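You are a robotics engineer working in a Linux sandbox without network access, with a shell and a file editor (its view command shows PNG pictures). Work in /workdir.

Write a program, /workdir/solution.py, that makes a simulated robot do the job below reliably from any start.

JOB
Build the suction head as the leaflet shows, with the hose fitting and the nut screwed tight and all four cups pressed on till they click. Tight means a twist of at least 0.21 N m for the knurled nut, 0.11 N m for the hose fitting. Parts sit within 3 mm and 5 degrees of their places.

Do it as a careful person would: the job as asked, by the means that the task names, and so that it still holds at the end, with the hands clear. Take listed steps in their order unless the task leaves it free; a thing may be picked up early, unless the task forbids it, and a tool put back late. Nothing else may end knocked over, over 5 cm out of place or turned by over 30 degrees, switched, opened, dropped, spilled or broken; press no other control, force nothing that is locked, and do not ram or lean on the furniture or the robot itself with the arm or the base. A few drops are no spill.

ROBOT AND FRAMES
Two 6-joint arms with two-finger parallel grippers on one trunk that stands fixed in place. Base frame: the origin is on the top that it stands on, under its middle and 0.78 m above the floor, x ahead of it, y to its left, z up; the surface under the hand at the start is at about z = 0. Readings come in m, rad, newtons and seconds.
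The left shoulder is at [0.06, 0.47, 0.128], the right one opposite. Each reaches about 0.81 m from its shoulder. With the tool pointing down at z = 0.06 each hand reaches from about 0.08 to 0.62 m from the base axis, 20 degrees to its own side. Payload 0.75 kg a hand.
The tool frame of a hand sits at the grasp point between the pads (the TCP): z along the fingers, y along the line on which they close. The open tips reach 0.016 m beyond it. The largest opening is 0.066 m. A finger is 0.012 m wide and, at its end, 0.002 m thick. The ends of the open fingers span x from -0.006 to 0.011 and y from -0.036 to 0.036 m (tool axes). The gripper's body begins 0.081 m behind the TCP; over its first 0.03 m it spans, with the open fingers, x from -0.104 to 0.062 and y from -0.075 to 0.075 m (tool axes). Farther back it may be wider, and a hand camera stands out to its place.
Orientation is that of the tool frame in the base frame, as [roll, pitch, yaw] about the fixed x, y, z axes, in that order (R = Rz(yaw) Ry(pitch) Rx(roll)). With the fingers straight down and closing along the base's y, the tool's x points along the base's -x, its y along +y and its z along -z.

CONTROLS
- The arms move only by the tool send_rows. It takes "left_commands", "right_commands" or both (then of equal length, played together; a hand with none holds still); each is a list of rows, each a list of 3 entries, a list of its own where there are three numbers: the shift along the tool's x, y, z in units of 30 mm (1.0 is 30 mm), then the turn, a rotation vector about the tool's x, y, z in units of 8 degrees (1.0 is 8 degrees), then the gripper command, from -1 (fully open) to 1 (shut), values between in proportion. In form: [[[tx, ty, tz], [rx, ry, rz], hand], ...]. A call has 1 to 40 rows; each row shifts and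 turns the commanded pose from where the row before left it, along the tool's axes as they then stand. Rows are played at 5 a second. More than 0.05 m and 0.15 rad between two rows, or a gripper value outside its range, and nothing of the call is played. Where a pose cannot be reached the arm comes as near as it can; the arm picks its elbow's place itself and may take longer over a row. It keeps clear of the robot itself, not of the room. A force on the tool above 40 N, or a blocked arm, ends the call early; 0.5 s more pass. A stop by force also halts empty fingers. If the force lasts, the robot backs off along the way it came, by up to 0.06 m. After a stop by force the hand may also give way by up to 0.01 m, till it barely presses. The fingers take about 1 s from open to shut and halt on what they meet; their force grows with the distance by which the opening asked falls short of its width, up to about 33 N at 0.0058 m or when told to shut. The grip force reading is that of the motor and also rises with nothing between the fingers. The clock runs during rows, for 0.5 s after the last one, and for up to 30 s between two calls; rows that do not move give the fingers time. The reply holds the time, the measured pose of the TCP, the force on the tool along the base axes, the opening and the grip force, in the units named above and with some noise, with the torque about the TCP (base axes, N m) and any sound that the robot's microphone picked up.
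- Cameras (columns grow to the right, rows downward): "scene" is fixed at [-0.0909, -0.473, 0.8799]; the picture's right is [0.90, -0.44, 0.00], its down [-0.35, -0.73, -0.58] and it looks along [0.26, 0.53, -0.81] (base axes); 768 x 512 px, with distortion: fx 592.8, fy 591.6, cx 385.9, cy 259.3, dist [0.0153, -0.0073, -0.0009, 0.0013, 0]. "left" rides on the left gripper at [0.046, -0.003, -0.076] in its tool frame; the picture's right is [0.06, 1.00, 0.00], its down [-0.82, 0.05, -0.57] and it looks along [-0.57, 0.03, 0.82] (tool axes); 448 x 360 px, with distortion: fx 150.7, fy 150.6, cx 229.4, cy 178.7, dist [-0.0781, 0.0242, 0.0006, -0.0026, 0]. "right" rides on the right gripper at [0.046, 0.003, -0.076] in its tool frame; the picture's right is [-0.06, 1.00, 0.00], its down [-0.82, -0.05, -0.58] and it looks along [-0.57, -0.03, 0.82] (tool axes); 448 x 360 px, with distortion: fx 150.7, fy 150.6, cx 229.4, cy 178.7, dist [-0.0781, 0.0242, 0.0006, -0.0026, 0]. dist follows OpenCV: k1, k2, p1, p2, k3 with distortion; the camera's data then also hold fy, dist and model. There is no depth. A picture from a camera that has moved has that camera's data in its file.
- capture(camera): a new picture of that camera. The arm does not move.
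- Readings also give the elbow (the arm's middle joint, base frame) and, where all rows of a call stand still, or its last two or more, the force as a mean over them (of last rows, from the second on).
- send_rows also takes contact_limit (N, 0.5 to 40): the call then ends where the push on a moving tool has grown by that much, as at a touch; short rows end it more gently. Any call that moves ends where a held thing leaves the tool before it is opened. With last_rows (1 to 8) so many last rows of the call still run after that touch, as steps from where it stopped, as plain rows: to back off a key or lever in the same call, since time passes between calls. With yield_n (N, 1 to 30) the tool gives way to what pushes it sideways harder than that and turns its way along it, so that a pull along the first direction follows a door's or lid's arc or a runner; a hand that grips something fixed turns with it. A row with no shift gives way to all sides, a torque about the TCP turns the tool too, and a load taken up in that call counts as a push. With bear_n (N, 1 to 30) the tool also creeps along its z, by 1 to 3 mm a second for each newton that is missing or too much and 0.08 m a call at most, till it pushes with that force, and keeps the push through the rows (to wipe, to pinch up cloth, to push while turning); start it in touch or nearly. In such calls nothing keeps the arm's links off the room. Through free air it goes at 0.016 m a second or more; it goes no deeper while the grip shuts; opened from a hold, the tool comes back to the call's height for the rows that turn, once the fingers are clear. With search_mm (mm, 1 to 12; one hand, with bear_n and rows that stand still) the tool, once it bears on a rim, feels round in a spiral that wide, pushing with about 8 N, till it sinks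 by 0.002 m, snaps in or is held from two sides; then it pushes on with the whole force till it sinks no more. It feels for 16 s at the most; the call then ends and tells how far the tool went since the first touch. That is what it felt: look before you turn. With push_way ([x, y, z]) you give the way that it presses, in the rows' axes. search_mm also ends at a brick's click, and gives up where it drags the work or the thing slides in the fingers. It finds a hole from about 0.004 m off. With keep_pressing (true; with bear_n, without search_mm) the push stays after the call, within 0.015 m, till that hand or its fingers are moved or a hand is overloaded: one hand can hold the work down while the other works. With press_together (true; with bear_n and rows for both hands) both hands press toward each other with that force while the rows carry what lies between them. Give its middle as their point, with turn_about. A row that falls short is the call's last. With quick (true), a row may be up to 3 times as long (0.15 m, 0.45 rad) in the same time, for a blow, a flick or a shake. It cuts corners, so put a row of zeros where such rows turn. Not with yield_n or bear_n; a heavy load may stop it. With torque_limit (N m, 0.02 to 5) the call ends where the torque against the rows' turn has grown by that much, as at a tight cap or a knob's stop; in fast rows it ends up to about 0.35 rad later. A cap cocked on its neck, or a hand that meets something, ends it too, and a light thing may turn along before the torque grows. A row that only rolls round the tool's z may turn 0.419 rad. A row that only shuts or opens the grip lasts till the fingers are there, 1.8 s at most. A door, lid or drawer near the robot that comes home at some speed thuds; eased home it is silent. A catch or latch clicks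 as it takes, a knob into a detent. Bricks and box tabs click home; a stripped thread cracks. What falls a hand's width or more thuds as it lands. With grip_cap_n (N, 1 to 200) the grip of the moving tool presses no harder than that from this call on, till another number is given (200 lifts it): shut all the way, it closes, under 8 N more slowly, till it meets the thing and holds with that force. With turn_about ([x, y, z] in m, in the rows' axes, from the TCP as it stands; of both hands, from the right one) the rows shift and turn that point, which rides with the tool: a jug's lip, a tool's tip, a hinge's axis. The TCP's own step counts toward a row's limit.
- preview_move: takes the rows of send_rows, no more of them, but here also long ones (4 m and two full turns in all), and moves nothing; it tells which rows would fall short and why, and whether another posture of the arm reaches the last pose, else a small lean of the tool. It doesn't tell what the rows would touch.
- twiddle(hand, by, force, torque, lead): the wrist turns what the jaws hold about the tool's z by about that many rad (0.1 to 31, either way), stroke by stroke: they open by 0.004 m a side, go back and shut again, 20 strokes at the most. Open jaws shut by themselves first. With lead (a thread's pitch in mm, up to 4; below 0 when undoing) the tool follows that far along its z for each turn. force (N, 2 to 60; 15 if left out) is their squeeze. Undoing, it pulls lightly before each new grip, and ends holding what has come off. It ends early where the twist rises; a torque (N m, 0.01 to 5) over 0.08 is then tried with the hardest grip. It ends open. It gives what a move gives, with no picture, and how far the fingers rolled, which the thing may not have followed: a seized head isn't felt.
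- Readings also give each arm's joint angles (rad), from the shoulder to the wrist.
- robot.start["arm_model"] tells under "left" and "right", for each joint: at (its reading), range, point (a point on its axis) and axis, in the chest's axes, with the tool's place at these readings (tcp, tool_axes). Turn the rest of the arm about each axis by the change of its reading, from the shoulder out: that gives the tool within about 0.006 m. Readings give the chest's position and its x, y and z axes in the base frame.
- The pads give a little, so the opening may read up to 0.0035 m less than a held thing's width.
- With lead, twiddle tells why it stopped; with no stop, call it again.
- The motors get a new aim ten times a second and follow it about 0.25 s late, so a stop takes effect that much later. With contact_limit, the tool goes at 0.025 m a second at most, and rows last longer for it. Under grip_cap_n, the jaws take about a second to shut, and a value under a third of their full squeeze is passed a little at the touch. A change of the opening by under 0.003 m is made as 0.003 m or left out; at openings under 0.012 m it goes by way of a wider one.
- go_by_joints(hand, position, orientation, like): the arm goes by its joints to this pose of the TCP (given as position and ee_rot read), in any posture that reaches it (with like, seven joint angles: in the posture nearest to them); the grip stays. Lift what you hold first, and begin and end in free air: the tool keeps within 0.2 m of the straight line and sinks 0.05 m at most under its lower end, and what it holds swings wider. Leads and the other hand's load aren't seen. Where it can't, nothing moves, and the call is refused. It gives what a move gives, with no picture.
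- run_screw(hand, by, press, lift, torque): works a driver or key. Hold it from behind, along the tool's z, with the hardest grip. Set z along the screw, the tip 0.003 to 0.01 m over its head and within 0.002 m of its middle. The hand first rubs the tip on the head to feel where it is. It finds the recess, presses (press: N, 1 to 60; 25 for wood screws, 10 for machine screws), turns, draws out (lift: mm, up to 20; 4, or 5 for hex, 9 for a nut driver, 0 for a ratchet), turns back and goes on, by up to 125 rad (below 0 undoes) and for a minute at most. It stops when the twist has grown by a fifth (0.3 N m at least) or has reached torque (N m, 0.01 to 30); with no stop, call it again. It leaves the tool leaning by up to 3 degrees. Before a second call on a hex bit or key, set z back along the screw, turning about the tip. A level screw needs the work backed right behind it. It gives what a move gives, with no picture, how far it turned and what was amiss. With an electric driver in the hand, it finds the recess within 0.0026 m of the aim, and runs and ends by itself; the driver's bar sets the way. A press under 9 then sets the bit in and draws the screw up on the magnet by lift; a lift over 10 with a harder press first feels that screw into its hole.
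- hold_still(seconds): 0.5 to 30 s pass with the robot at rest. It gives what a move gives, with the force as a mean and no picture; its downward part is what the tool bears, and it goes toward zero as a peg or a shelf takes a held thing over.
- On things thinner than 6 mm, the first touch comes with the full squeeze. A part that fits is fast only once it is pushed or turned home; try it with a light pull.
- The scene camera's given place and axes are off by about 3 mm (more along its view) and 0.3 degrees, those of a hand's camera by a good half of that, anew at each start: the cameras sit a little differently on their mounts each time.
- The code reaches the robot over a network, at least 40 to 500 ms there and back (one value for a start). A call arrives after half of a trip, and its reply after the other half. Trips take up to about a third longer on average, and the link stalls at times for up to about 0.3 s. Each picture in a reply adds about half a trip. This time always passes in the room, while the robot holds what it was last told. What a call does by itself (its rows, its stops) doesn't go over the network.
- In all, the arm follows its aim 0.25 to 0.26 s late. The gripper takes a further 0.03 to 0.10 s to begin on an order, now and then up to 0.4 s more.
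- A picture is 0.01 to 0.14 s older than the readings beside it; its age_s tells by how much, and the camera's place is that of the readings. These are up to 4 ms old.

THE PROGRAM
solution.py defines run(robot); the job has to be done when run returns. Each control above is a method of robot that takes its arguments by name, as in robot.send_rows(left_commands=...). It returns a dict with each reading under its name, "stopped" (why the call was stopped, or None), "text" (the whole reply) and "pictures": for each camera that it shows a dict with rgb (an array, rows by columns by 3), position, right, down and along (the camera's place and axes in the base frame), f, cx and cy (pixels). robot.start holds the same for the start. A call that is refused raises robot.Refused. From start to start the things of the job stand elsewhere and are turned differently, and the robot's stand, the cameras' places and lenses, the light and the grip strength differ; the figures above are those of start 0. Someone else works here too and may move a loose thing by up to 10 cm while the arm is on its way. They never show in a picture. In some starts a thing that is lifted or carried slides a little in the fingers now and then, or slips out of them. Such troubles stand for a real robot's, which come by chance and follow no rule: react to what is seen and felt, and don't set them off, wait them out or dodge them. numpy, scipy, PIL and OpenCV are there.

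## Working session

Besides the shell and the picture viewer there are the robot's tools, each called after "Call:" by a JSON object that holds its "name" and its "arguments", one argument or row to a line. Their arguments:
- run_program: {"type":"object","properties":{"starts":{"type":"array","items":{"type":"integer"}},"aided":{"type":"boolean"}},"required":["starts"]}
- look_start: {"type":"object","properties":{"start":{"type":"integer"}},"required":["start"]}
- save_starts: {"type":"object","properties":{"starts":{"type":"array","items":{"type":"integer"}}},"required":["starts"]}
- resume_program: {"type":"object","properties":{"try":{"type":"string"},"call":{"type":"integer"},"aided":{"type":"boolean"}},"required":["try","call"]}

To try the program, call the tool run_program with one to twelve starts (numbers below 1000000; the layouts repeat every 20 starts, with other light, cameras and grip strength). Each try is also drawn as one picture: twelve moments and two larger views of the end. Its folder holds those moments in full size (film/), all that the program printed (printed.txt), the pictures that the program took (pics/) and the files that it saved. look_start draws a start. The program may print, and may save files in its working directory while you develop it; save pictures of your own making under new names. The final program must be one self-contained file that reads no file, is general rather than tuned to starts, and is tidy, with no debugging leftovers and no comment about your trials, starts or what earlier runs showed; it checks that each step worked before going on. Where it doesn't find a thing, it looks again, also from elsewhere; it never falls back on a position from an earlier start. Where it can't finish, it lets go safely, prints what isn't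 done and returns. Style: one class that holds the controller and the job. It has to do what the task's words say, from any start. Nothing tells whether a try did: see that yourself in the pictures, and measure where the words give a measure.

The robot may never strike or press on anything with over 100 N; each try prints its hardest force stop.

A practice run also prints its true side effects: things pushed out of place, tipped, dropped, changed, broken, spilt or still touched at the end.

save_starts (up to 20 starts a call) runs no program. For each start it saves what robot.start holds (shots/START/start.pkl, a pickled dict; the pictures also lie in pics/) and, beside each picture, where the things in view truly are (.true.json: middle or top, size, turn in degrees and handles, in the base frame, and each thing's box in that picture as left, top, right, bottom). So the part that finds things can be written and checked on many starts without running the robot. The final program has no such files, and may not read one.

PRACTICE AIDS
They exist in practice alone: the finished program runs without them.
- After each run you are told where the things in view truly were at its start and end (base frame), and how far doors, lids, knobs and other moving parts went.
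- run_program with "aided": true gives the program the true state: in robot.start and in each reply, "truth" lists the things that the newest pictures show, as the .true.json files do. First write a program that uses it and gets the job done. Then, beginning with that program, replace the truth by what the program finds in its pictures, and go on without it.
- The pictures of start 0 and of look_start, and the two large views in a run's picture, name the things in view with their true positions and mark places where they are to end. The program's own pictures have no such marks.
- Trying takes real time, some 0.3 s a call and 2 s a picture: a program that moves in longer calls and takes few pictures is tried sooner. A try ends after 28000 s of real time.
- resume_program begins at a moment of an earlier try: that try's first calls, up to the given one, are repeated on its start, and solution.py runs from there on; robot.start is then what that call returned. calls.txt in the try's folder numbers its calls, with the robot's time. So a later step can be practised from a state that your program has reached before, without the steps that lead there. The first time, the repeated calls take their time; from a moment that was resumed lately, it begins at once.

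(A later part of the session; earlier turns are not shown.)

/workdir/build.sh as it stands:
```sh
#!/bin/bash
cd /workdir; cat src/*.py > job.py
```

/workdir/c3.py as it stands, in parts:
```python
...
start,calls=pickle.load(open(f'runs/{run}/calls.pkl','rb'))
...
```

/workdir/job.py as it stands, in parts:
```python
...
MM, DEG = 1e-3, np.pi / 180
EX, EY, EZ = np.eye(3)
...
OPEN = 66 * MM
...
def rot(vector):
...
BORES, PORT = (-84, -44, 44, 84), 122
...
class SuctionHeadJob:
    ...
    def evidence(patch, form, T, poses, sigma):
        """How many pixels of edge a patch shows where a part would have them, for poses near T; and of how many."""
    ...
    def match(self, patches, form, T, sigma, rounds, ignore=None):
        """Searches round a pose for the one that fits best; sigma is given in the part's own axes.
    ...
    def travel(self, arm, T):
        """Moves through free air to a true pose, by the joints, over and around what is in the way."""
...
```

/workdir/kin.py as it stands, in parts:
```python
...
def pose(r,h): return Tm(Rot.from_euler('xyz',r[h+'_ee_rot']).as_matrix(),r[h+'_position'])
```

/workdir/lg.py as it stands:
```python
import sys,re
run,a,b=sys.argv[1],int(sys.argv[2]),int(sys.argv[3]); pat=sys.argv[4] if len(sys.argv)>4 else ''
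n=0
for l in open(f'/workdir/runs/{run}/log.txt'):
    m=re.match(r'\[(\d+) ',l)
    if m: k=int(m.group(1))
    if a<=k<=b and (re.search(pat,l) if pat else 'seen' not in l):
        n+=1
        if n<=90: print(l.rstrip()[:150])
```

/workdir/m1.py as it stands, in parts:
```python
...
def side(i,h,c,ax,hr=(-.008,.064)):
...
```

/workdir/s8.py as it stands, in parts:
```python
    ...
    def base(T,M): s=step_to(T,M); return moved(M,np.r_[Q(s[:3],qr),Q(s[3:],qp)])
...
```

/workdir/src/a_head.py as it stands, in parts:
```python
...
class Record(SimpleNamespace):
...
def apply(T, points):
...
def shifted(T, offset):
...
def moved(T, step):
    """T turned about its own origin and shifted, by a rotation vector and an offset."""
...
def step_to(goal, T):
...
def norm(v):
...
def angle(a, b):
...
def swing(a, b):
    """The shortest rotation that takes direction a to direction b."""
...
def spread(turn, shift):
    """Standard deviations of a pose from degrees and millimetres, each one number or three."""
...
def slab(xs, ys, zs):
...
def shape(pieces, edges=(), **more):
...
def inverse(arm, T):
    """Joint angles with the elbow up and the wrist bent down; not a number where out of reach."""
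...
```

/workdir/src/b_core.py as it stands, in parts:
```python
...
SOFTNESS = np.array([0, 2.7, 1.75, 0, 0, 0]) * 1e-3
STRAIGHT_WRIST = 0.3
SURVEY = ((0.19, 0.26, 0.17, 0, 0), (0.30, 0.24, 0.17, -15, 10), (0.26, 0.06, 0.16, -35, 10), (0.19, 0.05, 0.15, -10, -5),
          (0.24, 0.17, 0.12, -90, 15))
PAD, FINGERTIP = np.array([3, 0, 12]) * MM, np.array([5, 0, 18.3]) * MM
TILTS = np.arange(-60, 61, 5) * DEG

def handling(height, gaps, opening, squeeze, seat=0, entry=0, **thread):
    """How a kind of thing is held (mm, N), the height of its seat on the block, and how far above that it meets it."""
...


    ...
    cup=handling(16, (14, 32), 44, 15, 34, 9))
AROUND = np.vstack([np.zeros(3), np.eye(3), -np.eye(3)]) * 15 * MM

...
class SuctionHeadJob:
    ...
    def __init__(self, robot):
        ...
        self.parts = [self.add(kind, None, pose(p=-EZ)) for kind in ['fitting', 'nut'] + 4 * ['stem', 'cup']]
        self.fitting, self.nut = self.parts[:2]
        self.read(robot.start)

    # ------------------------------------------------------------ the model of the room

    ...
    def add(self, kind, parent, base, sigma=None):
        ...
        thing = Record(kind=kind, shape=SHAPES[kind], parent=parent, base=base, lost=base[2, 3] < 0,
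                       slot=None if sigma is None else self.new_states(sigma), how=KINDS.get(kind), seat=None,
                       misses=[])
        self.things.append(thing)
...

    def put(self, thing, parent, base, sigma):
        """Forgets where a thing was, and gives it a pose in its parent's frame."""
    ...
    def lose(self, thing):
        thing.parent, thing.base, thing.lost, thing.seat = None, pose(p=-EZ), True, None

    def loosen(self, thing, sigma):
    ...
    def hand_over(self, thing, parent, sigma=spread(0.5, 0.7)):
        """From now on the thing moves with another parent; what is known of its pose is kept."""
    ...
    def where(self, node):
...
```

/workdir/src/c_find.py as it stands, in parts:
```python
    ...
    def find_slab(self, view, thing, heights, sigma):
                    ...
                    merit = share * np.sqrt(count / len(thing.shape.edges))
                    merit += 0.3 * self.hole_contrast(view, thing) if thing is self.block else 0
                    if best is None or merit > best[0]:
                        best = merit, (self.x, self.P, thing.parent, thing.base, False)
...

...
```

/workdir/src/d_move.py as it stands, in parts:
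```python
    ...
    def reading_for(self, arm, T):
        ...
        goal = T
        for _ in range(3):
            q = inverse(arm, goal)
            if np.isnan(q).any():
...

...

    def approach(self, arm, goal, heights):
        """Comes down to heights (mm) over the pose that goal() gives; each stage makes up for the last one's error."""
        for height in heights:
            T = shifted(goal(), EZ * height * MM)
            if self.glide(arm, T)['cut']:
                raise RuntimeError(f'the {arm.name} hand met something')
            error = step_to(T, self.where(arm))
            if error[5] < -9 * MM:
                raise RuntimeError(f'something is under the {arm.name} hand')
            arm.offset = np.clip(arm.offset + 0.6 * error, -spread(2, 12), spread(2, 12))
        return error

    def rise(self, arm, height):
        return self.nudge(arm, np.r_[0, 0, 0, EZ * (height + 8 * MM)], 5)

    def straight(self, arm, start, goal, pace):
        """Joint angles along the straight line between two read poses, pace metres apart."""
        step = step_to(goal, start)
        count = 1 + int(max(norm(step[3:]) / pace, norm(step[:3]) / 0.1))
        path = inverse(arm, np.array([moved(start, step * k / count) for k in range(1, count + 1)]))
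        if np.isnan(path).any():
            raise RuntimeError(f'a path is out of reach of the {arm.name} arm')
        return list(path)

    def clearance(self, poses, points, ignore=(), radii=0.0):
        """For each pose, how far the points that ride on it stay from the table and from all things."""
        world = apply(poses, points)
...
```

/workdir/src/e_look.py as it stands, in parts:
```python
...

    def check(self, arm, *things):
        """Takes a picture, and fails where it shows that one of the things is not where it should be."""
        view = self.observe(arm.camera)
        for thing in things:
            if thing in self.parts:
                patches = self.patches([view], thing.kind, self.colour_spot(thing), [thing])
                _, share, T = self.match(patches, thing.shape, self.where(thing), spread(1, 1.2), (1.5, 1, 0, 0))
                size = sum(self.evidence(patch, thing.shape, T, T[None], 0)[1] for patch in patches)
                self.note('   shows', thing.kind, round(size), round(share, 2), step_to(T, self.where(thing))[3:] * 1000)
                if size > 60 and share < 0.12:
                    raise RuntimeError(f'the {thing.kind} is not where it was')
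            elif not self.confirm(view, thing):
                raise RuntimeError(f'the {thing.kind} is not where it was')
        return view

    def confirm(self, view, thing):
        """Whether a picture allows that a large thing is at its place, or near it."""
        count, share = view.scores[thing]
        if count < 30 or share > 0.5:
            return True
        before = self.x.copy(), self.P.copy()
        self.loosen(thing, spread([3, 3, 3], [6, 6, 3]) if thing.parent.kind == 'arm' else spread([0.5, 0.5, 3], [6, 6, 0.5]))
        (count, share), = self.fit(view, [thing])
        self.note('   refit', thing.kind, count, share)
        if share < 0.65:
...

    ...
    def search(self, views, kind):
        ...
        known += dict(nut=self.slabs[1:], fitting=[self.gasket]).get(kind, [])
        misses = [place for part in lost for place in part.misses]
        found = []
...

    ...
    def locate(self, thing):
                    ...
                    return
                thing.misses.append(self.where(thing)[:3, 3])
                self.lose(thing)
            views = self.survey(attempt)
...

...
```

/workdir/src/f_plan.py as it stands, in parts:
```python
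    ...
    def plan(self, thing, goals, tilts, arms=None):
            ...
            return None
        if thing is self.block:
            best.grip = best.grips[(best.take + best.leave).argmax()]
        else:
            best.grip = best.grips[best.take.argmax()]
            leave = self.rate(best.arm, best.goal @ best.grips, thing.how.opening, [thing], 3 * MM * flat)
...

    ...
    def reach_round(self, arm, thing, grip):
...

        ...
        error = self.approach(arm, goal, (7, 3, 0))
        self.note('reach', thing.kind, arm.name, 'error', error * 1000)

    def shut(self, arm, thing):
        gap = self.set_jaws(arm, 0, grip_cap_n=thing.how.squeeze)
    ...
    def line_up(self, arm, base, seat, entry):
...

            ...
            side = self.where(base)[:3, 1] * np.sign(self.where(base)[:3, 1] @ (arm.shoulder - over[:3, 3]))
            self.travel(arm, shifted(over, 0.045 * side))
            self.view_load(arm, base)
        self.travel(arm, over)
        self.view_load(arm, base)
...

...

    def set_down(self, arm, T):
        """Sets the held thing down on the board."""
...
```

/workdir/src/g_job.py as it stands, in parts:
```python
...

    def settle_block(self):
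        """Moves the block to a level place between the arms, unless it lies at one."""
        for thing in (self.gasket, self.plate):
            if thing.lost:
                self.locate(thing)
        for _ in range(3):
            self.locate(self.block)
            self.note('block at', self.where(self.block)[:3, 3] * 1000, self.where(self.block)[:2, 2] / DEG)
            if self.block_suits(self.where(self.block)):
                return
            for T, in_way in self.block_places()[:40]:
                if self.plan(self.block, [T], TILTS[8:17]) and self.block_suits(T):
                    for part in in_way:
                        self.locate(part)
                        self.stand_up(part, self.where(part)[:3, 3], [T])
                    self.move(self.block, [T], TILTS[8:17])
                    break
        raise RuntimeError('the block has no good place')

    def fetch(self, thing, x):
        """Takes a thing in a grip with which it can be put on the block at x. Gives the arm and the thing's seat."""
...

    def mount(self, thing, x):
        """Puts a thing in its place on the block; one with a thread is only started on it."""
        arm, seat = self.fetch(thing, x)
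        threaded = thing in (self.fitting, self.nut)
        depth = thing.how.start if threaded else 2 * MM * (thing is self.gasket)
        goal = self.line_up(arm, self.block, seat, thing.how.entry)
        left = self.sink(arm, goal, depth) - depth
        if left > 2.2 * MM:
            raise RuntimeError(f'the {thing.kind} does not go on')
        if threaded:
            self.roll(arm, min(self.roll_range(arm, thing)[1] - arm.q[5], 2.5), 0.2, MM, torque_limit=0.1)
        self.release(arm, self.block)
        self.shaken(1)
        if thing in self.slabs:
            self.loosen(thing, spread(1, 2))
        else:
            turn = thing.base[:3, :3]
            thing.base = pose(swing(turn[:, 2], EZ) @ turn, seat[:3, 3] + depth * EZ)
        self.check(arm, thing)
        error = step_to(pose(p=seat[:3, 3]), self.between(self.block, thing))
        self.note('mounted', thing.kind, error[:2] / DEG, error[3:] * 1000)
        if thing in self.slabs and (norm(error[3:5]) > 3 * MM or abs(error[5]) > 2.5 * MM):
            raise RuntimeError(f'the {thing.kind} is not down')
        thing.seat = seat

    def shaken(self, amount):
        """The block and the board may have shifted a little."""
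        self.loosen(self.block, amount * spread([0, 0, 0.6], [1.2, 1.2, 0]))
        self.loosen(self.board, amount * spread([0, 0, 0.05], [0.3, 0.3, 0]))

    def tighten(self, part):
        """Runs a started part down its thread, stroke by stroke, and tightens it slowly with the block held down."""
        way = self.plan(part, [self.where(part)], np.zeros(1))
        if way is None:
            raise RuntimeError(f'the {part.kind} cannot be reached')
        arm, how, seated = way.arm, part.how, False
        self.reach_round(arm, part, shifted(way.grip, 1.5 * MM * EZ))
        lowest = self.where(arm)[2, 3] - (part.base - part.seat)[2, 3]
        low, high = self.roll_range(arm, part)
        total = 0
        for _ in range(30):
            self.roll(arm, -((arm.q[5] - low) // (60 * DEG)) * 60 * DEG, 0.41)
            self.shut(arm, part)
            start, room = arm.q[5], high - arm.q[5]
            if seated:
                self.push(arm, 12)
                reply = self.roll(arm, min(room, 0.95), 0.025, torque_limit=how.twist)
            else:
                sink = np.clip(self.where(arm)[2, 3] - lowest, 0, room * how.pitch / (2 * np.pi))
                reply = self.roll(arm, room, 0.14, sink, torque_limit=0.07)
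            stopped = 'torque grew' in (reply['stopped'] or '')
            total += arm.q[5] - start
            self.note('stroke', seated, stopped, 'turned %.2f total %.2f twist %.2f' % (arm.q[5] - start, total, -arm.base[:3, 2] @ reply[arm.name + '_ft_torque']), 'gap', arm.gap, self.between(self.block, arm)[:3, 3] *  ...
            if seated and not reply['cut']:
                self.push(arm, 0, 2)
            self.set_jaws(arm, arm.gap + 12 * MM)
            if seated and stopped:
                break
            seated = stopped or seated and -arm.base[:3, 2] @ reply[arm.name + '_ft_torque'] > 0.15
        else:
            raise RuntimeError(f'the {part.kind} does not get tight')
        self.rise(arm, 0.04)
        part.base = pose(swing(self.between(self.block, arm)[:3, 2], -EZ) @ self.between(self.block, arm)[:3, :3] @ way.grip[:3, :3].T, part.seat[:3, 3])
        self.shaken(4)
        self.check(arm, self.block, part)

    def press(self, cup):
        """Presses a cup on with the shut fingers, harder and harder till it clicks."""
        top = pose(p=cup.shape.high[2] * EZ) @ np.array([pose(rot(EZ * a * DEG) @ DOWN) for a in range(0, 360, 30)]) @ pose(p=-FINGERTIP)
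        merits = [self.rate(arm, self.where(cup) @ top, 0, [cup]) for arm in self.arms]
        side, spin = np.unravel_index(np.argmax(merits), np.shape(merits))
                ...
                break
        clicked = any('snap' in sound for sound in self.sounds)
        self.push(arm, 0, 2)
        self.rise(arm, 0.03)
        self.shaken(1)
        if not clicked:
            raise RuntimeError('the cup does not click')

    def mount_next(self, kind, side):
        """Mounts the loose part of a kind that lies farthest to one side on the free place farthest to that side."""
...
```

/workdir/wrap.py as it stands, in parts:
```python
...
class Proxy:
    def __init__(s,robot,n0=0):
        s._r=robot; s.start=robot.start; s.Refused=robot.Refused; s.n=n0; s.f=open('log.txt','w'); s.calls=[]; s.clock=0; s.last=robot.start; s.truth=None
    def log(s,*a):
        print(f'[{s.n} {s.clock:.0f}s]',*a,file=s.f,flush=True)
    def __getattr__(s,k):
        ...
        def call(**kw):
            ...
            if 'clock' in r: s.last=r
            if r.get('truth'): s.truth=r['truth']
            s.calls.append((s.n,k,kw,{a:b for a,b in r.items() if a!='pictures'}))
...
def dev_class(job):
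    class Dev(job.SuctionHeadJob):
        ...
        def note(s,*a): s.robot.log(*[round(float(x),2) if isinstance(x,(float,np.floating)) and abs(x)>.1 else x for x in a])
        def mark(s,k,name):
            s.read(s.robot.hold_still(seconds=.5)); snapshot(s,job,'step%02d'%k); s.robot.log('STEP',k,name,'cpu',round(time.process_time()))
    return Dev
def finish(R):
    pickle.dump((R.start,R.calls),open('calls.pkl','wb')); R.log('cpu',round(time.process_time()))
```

```bash
cd /workdir; cp -r src src_029; python - <<'E'
import re
def sub(f,a,b):
    s=open(f).read(); assert s.count(a)==1,(f,a,s.count(a)); open(f,'w').write(s.replace(a,b))
def between(f,a,b,new):
    s=open(f).read(); i=s.index(a); j=s.index(b,i) if b else len(s); open(f,'w').write(s[:i]+new+s[j:])
B,D,E,F,G,C='src/b_core.py','src/d_move.py','src/e_look.py','src/f_plan.py','src/g_job.py','src/c_find.py'
sub(B,"""how=KINDS.get(kind), seat=None,
                       misses=[])""","""how=KINDS.get(kind),
                       aim=None, seat=None, fast=False, turned=0.0, misses=[])""")
sub(B,"""        thing.parent, thing.base, thing.lost, thing.seat = None, pose(p=-EZ), True, None
""","""        thing.misses.append(self.where(thing))
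        thing.parent, thing.base, thing.lost, thing.seat = None, pose(p=-EZ), True, None
""")
sub(B,"""        self.fitting, self.nut = self.parts[:2]
""","""        self.fitting, self.nut = self.parts[:2]
        self.stems, self.cups = self.parts[2::2], self.parts[3::2]
        self.surveyed = self.block_ready = False
""")
sub(C,"""                    merit += 0.3 * self.hole_contrast(view, thing) if thing is self.block else 0
""","""                    if thing is self.block:
                        merit += 0.3 * self.hole_contrast(view, thing)
                        merit -= 0.3 * (self.block_ready and T[:3, 0] @ thing.misses[-1][:3, 0] < 0)
""")
sub(E,"""                thing.misses.append(self.where(thing)[:3, 3])
""","")
sub(E,"misses = [place for part in lost for place in part.misses]","misses = [T[:3, 3] for part in lost for T in part.misses]")
between(D,"    def approach(","    def rise(",'''    def approach(self, arm, goal, heights):
        """Comes down to heights (mm) over the pose that goal() gives; each stage makes up for the last one's error."""
        for height in heights:
            T = shifted(goal(), EZ * height * MM)
            reply = self.glide(arm, T)
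            if reply['cut'] or reply[arm.name + '_force'][2] > 6 + FRICTION / norm((T[:3, 3] - arm.shoulder)[:2]):
                raise RuntimeError(f'the {arm.name} hand met something')
            self.correct(arm, step_to(T, self.where(arm)))
        return step_to(T, self.where(arm))

    @staticmethod
    def correct(arm, error):
        arm.offset = np.clip(arm.offset + 0.6 * error, -spread(2, 16), spread(2, 16))

    def ease(self, arm):
        """Takes back most of the command's lead, so that the hand doesn't creep on."""
        arm.offset = 0.4 * arm.offset
        self.push(arm, 0, 1)

    def shake(self, arm, T, force, radius):
        """Circles round a true pose while pushing down; that frees the joints and finds a hole."""
        centre = moved(self.command_for(arm, inverse(arm, self.reading_for(arm, T)), force), arm.offset)
        radii = radius * np.minimum(np.sin(np.linspace(0, np.pi, 20)) * 3, 1)
        self.send(arm, [shifted(centre, r * rot(EZ * k * 0.75)[0]) for k, r in enumerate(radii)])

''')
sub(B,"STRAIGHT_WRIST = 0.3\n","FRICTION, STRAIGHT_WRIST = 3.5, 0.3\n")
sub(F,"""        self.note('reach', thing.kind, arm.name, 'error', error * 1000)
""","""        self.note('reach', thing.kind, arm.name, 'error', error * 1000)
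        self.ease(arm)
""")
between(F,"        for _ in range(3):\n            self.approach(arm, goal, entry","    def set_down(",'''        miss = self.approach(arm, goal, entry / MM + np.array([4.5, 2]))
        self.note('line up', arm.held.kind, miss[:3] / DEG, miss[3:] * 1000)
        return goal

    def sink(self, arm, goal, depth, entry):
        """Lowers the held thing to a height over its goal, shaking it where it sticks. Gives the way that is left."""
        def height():
            return (self.where(arm) - goal())[2, 3]

        stuck = 0
        while height() > depth + MM and stuck < (4 if height() > depth + 3.5 * MM else 1):
            before = height()
            if not stuck:
                self.glide(arm, shifted(goal(), EZ * max(before - 6 * MM, depth - 2 * MM)))
            if before - height() < 2 * MM and height() > depth + MM:
                on_rim = height() > entry - 3 * MM
                self.shake(arm, shifted(goal(), EZ * height()), min(3 + 2 * stuck, 7), (3 + (0.4 + on_rim) * stuck) * MM)
                if height() > entry - 3 * MM:
                    self.correct(arm, step_to(goal(), self.where(arm)) * [1, 1, 1, 1, 1, 0])
                self.note('shake', stuck, 'from', before * 1000, 'to', height() * 1000, self.between(self.block, arm.held)[:3, 3] * 1000)
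            stuck = 0 if before - height() > 1.5 * MM else stuck + 1
        self.note('sunk', arm.held.kind, height() * 1000, depth * 1000)
        return height() - depth

    def release(self, arm, parent):
        thing = arm.held
        self.ease(arm)
        self.hand_over(thing, parent)
        arm.held = None
        self.set_jaws(arm, thing.how.opening)
        self.rise(arm, 0.04)

''')
between(E,"    def check(","    def confirm(",'''    def check(self, arm, *things):
        """Takes a picture, and fails where it shows that one of the things is not where it should be."""
        view = self.observe(arm.camera)
        for thing in things:
            if thing in self.parts:
                size, share, _ = self.shown([view], thing, spread(1, 1.2))
                there = size < 60 or share > 0.15
            else:
                there = self.confirm(view, thing)
            if not there:
                if thing.seat is not None and not thing.fast:
                    thing.aim, thing.seat = thing.seat, None
                raise RuntimeError(f'the {thing.kind} is not where it was')
        return view

    def shown(self, views, part, sigma):
        """The length of a part's edges in pictures, the share of them that is seen, and the pose that fits."""
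        patches = self.patches(views, part.kind, self.colour_spot(part), [part])
        _, share, T = self.match(patches, part.shape, self.where(part), sigma, (1.5, 1, 0, 0))
        size = sum(self.evidence(patch, part.shape, T, T[None], 0)[1] for patch in patches)
        self.note('   shows', part.kind, round(size), round(share, 2), step_to(T, self.where(part))[3:] * 1000)
        return size, share, T

''')
between(G,"    def settle_block(","    def fetch(",'''    def settle_block(self):
        """Moves the block to a level place between the arms, unless it lies at one."""
        for _ in range(3):
            self.locate(self.block)
            self.note('block at', self.where(self.block)[:3, 3] * 1000, self.where(self.block)[:2, 2] / DEG)
            self.block_ready = self.block_suits(self.where(self.block))
            if self.block_ready:
                return
            for T, in_way in self.block_places()[:40]:
                if self.plan(self.block, [T], TILTS[8:17]) and self.block_suits(T):
                    for part in in_way:
                        self.locate(part)
                        self.stand_up(part, self.where(part)[:3, 3], [T])
                    self.move(self.block, [T], TILTS[8:17])
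                    break
        raise RuntimeError('the block has no good place')

''')
between(G,"    def mount(","    def shaken(",'''    def mount(self, thing, x):
        """Puts a thing in its place on the block; one with a thread is only started on it."""
        arm, seat = self.fetch(thing, x)
        how, thing.aim, thing.turned = thing.how, seat, 0.0
        for _ in range(3):
            goal = self.line_up(arm, self.block, seat, how.entry)
            depth = how.start
            if thing is self.gasket:
                depth = max(0, FINGERTIP[2] - self.between(arm, thing)[2, 3])
            left = self.sink(arm, goal, depth, how.entry)
            if left < how.slack:
                break
            self.note('RETRY', thing.kind, left * 1000)
            self.rise(arm, how.entry - depth - left + 0.02)
            self.shaken(2)
        else:
            raise RuntimeError(f'the {thing.kind} does not go on')
        if how.pitch:
            start = arm.q[5]
            self.roll(arm, min(self.roll_range(arm, thing)[1] - start, 2.5), 0.2, MM, torque_limit=0.1)
            thing.turned = arm.q[5] - start
        self.release(arm, self.block)
        self.shaken(1)
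        if thing in self.slabs:
            self.loosen(thing, spread(1, 2))
        else:
            turn = thing.base[:3, :3]
            thing.base = pose(swing(turn[:, 2], EZ) @ turn, seat[:3, 3] + depth * EZ)
        self.check(arm, thing)
        if thing in self.slabs and not self.is_down(thing):
            raise RuntimeError(f'the {thing.kind} is not down')
        thing.aim, thing.seat = None, seat

    def is_down(self, slab):
        T = self.between(self.block, slab)
        error = T[:3, 3] - slab.how.seat * EZ
        self.note('mounted', slab.kind, T[:2, 2] / DEG, T[1, 0] / DEG, error * 1000)
        return norm(error[:2]) < 3 * MM and abs(error[2]) < 2.5 * MM and max(abs(T[1:3, 0])) < 2 * DEG

    def make_sure(self, thing):
        """Looks closely whether a thing sits at the place to which it was brought."""
        if thing in self.slabs:
            self.put(thing, self.block, thing.aim, spread(1.5, 2.5))
            there = self.inspect(thing)
            sits = there and self.is_down(thing)
        else:
            height = max(0, thing.how.start - thing.turned * thing.how.pitch / (2 * np.pi))
            thing.parent, thing.base, thing.lost = self.block, shifted(thing.aim, height * EZ), False
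            views = self.close_looks(self.nearest_arm(thing), self.colour_spot(thing), [thing])
            sits = there = self.shown(views, thing, spread([1, 1, 20], [1, 1, 1.5]))[1] > 0.24
        self.note('make sure', thing.kind, there, sits)
        thing.aim, thing.seat = None, thing.aim if sits else None
        if not there:
            self.lose(thing)

''')
between(G,"    def tighten(","    def press(",'''    def tighten(self, part):
        """Runs a started part down its thread, stroke by stroke, and tightens it slowly with the block held down."""
        way = self.plan(part, [self.where(part)], np.zeros(1))
        if way is None:
            raise RuntimeError(f'the {part.kind} cannot be reached')
        arm, how, seated, stops = way.arm, part.how, False, 0
        lead = how.pitch / (2 * np.pi)
        self.reach_round(arm, part, shifted(way.grip, 1.5 * MM * EZ))
        lowest = self.where(arm)[2, 3] - (part.base - part.seat)[2, 3]
        low, high = self.roll_range(arm, part)
        while stops < (1 if part.turned * lead > 0.85 * how.start else 3):
            if part.turned * lead > 2 * how.start:
                part.seat = None
                raise RuntimeError(f'the {part.kind} is not on its thread')
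            self.roll(arm, -((arm.q[5] - low) // (60 * DEG)) * 60 * DEG, 0.41)
            self.shut(arm, part)
            start, room = arm.q[5], high - arm.q[5]
            if seated:
                self.push(arm, 12)
                reply = self.roll(arm, min(room, 0.95), 0.025, torque_limit=how.twist)
            else:
                sink = np.clip(self.where(arm)[2, 3] - lowest, 0, room * lead)
                reply = self.roll(arm, room, 0.14, sink, torque_limit=0.07)
            stopped, twist = 'torque grew' in (reply['stopped'] or ''), -arm.base[:3, 2] @ reply[arm.name + '_ft_torque']
            part.turned += max(arm.q[5] - start, 0.1)
            part.base = shifted(part.base, -EZ * min((arm.q[5] - start) * lead, (part.base - part.seat)[2, 3]))
            self.note('stroke', seated, stopped, 'turned %.2f total %.2f twist %.2f' % (arm.q[5] - start, part.turned, twist), 'gap', arm.gap, self.between(self.block, arm)[:3, 3] * 1000)
            if seated and not reply['cut']:
                self.push(arm, 0, 2)
            self.set_jaws(arm, arm.gap + 12 * MM)
            stops = stops + 1 if seated and stopped else 0
            seated = stopped or seated and abs(twist) > 0.15
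        part.fast = True
        turn = self.between(self.block, arm)[:3, :3] @ way.grip[:3, :3].T
        part.base = pose(swing(turn[:, 2], EZ) @ turn, part.seat[:3, 3])
        self.rise(arm, 0.04)
        self.shaken(4)
        self.check(arm, self.block)

''')
sub(G,"""        clicked = any('snap' in sound for sound in self.sounds)
""","""        cup.fast = any('snap' in sound for sound in self.sounds)
""")
sub(G,"        if not clicked:\n","        if not cup.fast:\n")
between(G,"    def mount_next(",None,'''    def mount_next(self, parts, side):
        """Mounts the loose part that lies farthest to one side on the free place farthest to that side."""
        def turn(part):
            _, y, z = self.where(part)[:3, 3]
            return side * y + 2 * (z > 0.03) - 9 * part.lost

        free = [x for x in BORES if all(part.seat is None or abs(part.seat[0, 3] / MM - x) > 9 for part in parts)]
        self.mount(max((part for part in parts if part.seat is None), key=turn),
                   max(free, key=lambda x: side * x * self.where(self.block)[1, 0]))

    def press_next(self):
        self.press(min((cup for cup in self.cups if not cup.fast), key=lambda cup: self.where(cup)[1, 3]))

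    def find_all(self, attempts=3):
        """Searches for all that is lost, from more places while something is missing."""
        for attempt in range(attempts):
            if any(thing.lost for thing in self.slabs + self.parts):
                views = self.survey(attempt)
                for kind in () if self.board.lost or self.block.lost else ('stem', 'cup', 'nut', 'fitting'):
                    self.search(views, kind)
        self.surveyed = not any(thing.lost for thing in self.slabs)
        if not self.surveyed:
            raise RuntimeError('the board and the large parts were not all found')

    def draw_back(self):
        """Puts down what a hand holds, lets go, and draws the hands back."""
        for arm in self.arms:
            if arm.held is not None:
                self.put_back(arm)
            if not arm.parked:
                self.set_jaws(arm, min(max(arm.gap + 12 * MM, arm.asked), OPEN))
                if self.where(arm)[2, 3] < 0.16:
                    self.rise(arm, 0.05)
                self.park(arm)

    def put_back(self, arm):
        """Sets the held thing down where it was taken or, failing that, on what is under it."""
        thing = arm.held
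        try:
            self.rise(arm, max(0.01, 0.12 - self.where(arm)[2, 3]))
            self.set_down(arm, thing.home)
            thing.aim = None
        except (RuntimeError, self.robot.Refused):
            if arm.held is not None:
                self.nudge(arm, np.r_[0, 0, 0, -EZ * self.where(arm)[2, 3]], 30, contact_limit=12)
                self.release(arm, self.board)
                self.lose(thing)

    def recover(self):
        """After a trouble: frees the hands, and makes sure again of where things are."""
        self.draw_back()
        self.shaken(4)
        view = self.overview()
        if not self.block.lost and not self.confirm(view, self.block) and not self.inspect(self.block):
            self.lose(self.block)
        if self.block.lost and self.surveyed:
            self.locate(self.block)
        for thing in self.things:
            if thing.aim is not None:
                self.make_sure(thing)
        self.find_all(1)

    def steps_left(self):
        """The steps of the leaflet that are not done, in their order."""
        def loose(*things):
            return any(thing.seat is None for thing in things)

        steps = ((not self.surveyed, 'find the parts', self.find_all),
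                 (not self.block_ready, 'lay the block ready', self.settle_block),
                 (loose(self.fitting), 'put in the hose fitting', lambda: self.mount(self.fitting, PORT)),
                 (not self.fitting.fast, 'tighten the hose fitting', lambda: self.tighten(self.fitting)),
                 (loose(self.gasket), 'lay on the gasket', lambda: self.mount(self.gasket, 0)),
                 (loose(*self.stems), 'put in the stems', lambda: self.mount_next(self.stems, -1)),
                 (loose(self.plate), 'lay on the clamp plate', lambda: self.mount(self.plate, 0)),
                 (loose(self.nut), 'put on the nut', lambda: self.mount(self.nut, 0)),
                 (not self.nut.fast, 'tighten the nut', lambda: self.tighten(self.nut)),
                 (loose(*self.cups), 'put on the cups', lambda: self.mount_next(self.cups, 1)),
                 (not all(cup.fast for cup in self.cups), 'press on the cups', self.press_next))
        return [(name, step) for left, name, step in steps if left]

    def attempt(self, *actions):
        """Runs actions. Gives what went wrong, or None."""
        try:
            for action in actions:
                action()
        except (RuntimeError, self.robot.Refused) as trouble:
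            self.note('TROUBLE', trouble)
            return str(trouble)
        return None

    def run(self):
        trouble, failures = None, []
        while self.steps_left() and len(failures) < 40:
            name, step = self.steps_left()[0]
            if failures.count(name) > 12:
                break
            self.mark('recover' if trouble else name)
            trouble = self.attempt(self.recover if trouble else step)
            failures += [name] * bool(trouble)
        for _ in range(3):
            if self.attempt(self.draw_back) is None:
                break
        if self.steps_left():
            print(f'Not done: {", ".join(name for name, _ in self.steps_left())}. Last trouble: {trouble}.')
        else:
            print('The suction head is built.')
''')
between(B,"def handling(","AROUND =",'''def handling(height, gaps, opening, squeeze, seat=0, entry=0, slack=3.5, start=0, pitch=0, twist=0):
    """How a kind of thing is held and mounted (mm, N, N m).

    Its seat is a height on the block. It meets the block at entry above that, its thread catches at start, and it may
    be let go at slack above where it comes to rest.
    """
    return Record(height=height * MM, gaps=np.array(gaps) * MM, opening=opening * MM, squeeze=squeeze, seat=seat * MM,
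                  entry=entry * MM, slack=slack * MM, start=start * MM, pitch=pitch * MM, twist=twist)


KINDS = dict(
    block=handling(-22, (51, 59), 66, 200),
    fitting=handling(17, (18, 27), 40, 200, -7.5, 7.5, 2, start=4.5, pitch=1.5, twist=0.19),
    gasket=handling(-1.5, (42, 49), 60, 14, 0, 29),
    stem=handling(33, (6, 12), 28, 200, -13, 16, 8),
    plate=handling(-1, (40, 47), 58, 200, 8, 35),
    nut=handling(12, (25, 32), 44, 200, 16, 13, 3, start=7, pitch=1.25, twist=0.32),
    cup=handling(16, (14, 32), 44, 15, 34, 9, 4.5))
''')
sub('wrap.py','''        def mark(s,k,name):
            s.read(s.robot.hold_still(seconds=.5)); snapshot(s,job,'step%02d'%k); s.robot.log('STEP',k,name,'cpu',round(time.process_time()))''',
'''        def mark(s,name):
            s.read(s.robot.hold_still(seconds=.5)); snapshot(s,job,'step%03d'%s.robot.n); s.robot.log('STEP',name,'cpu',round(time.process_time()))
        def view_load(s,arm,*others):
            v=super().view_load(arm,*others); t=s.robot.truth
            if t and arm.held is not None:
                th=arm.held; c=job.apply(s.where(th),(th.shape.low+th.shape.high)/2)
                name=dict(stem='cup stem',cup='bellows cup',nut='knurled nut',fitting='hose fitting',gasket='fibre gasket',plate='clamp plate',block='manifold block')[th.kind]
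                cand=[x for x in t if x['name']==name]
                if cand:
                    x=min(cand,key=lambda x:np.linalg.norm(x['centre']-c)); R=s.where(arm)[:3,:3]
                    b=[y for y in t if y['name']=='suction kit board']
                    d0=np.array(b[0]['centre'])-job.apply(s.where(s.board),np.array([0,0,.0115])) if b else 0
                    s.robot.log('   truth',th.kind,((x['centre']-c-d0)@R*1000).round(1),'tilt',x['tilt'],'est',round(job.angle(s.where(th)[:3,2],job.EZ)/job.DEG))
            return v''')
sub('wrap.py',"if r.get('truth'): s.truth=r['truth']","if r.get('truth'): s.truth=r['truth']; s.truths[s.n]=r['truth']")
sub('wrap.py',"s.truth=None\n","s.truth=None; s.truths={}\n")
sub('wrap.py',"pickle.dump((R.start,R.calls),open('calls.pkl','wb'));","pickle.dump((R.start,R.calls),open('calls.pkl','wb')); pickle.dump(R.truths,open('truths.pkl','wb'));")
E
./build.sh; python -c "import job"; cp full.py solution.py; python lay.py 2>/dev/null | head -5
```

```text
{'name': 'manifold block', 'centre': [0.217, -0.044, 0.035], 'size': [0.246, 0.056, 0.061], 'yaw': 19.0, 'tilt': 1, 'foot_top_z': [0.002, 0.068], 'box': [333, 230, 403, 392]}
0 [([0.228, -0.022, 0.037], -90.0)] [[0.288, 0.023, 0.012]]
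1 [([0.281, -0.002, 0.037], -116.0)] [[0.342, -0.018, 0.012]]
2 [([0.232, -0.013, 0.037], -90.0)] [[0.292, 0.032, 0.012]]
3 [([0.232, -0.013, 0.037], -90.0)] [[0.292, 0.032, 0.012]]
```

```bash
cd /workdir; python - <<'E'
s=open('src/f_plan.py').read()
a="""            self.travel(arm, shifted(over, 0.045 * side))
            self.view_load(arm, base)
"""
b="""            self.travel(arm, shifted(over, 0.045 * side))
            self.view_load(arm, base, *[stem for stem in self.stems if stem.seat is not None])
"""
assert a in s; open('src/f_plan.py','w').write(s.replace(a,b))
E
./build.sh
```

```text
(no output)
```

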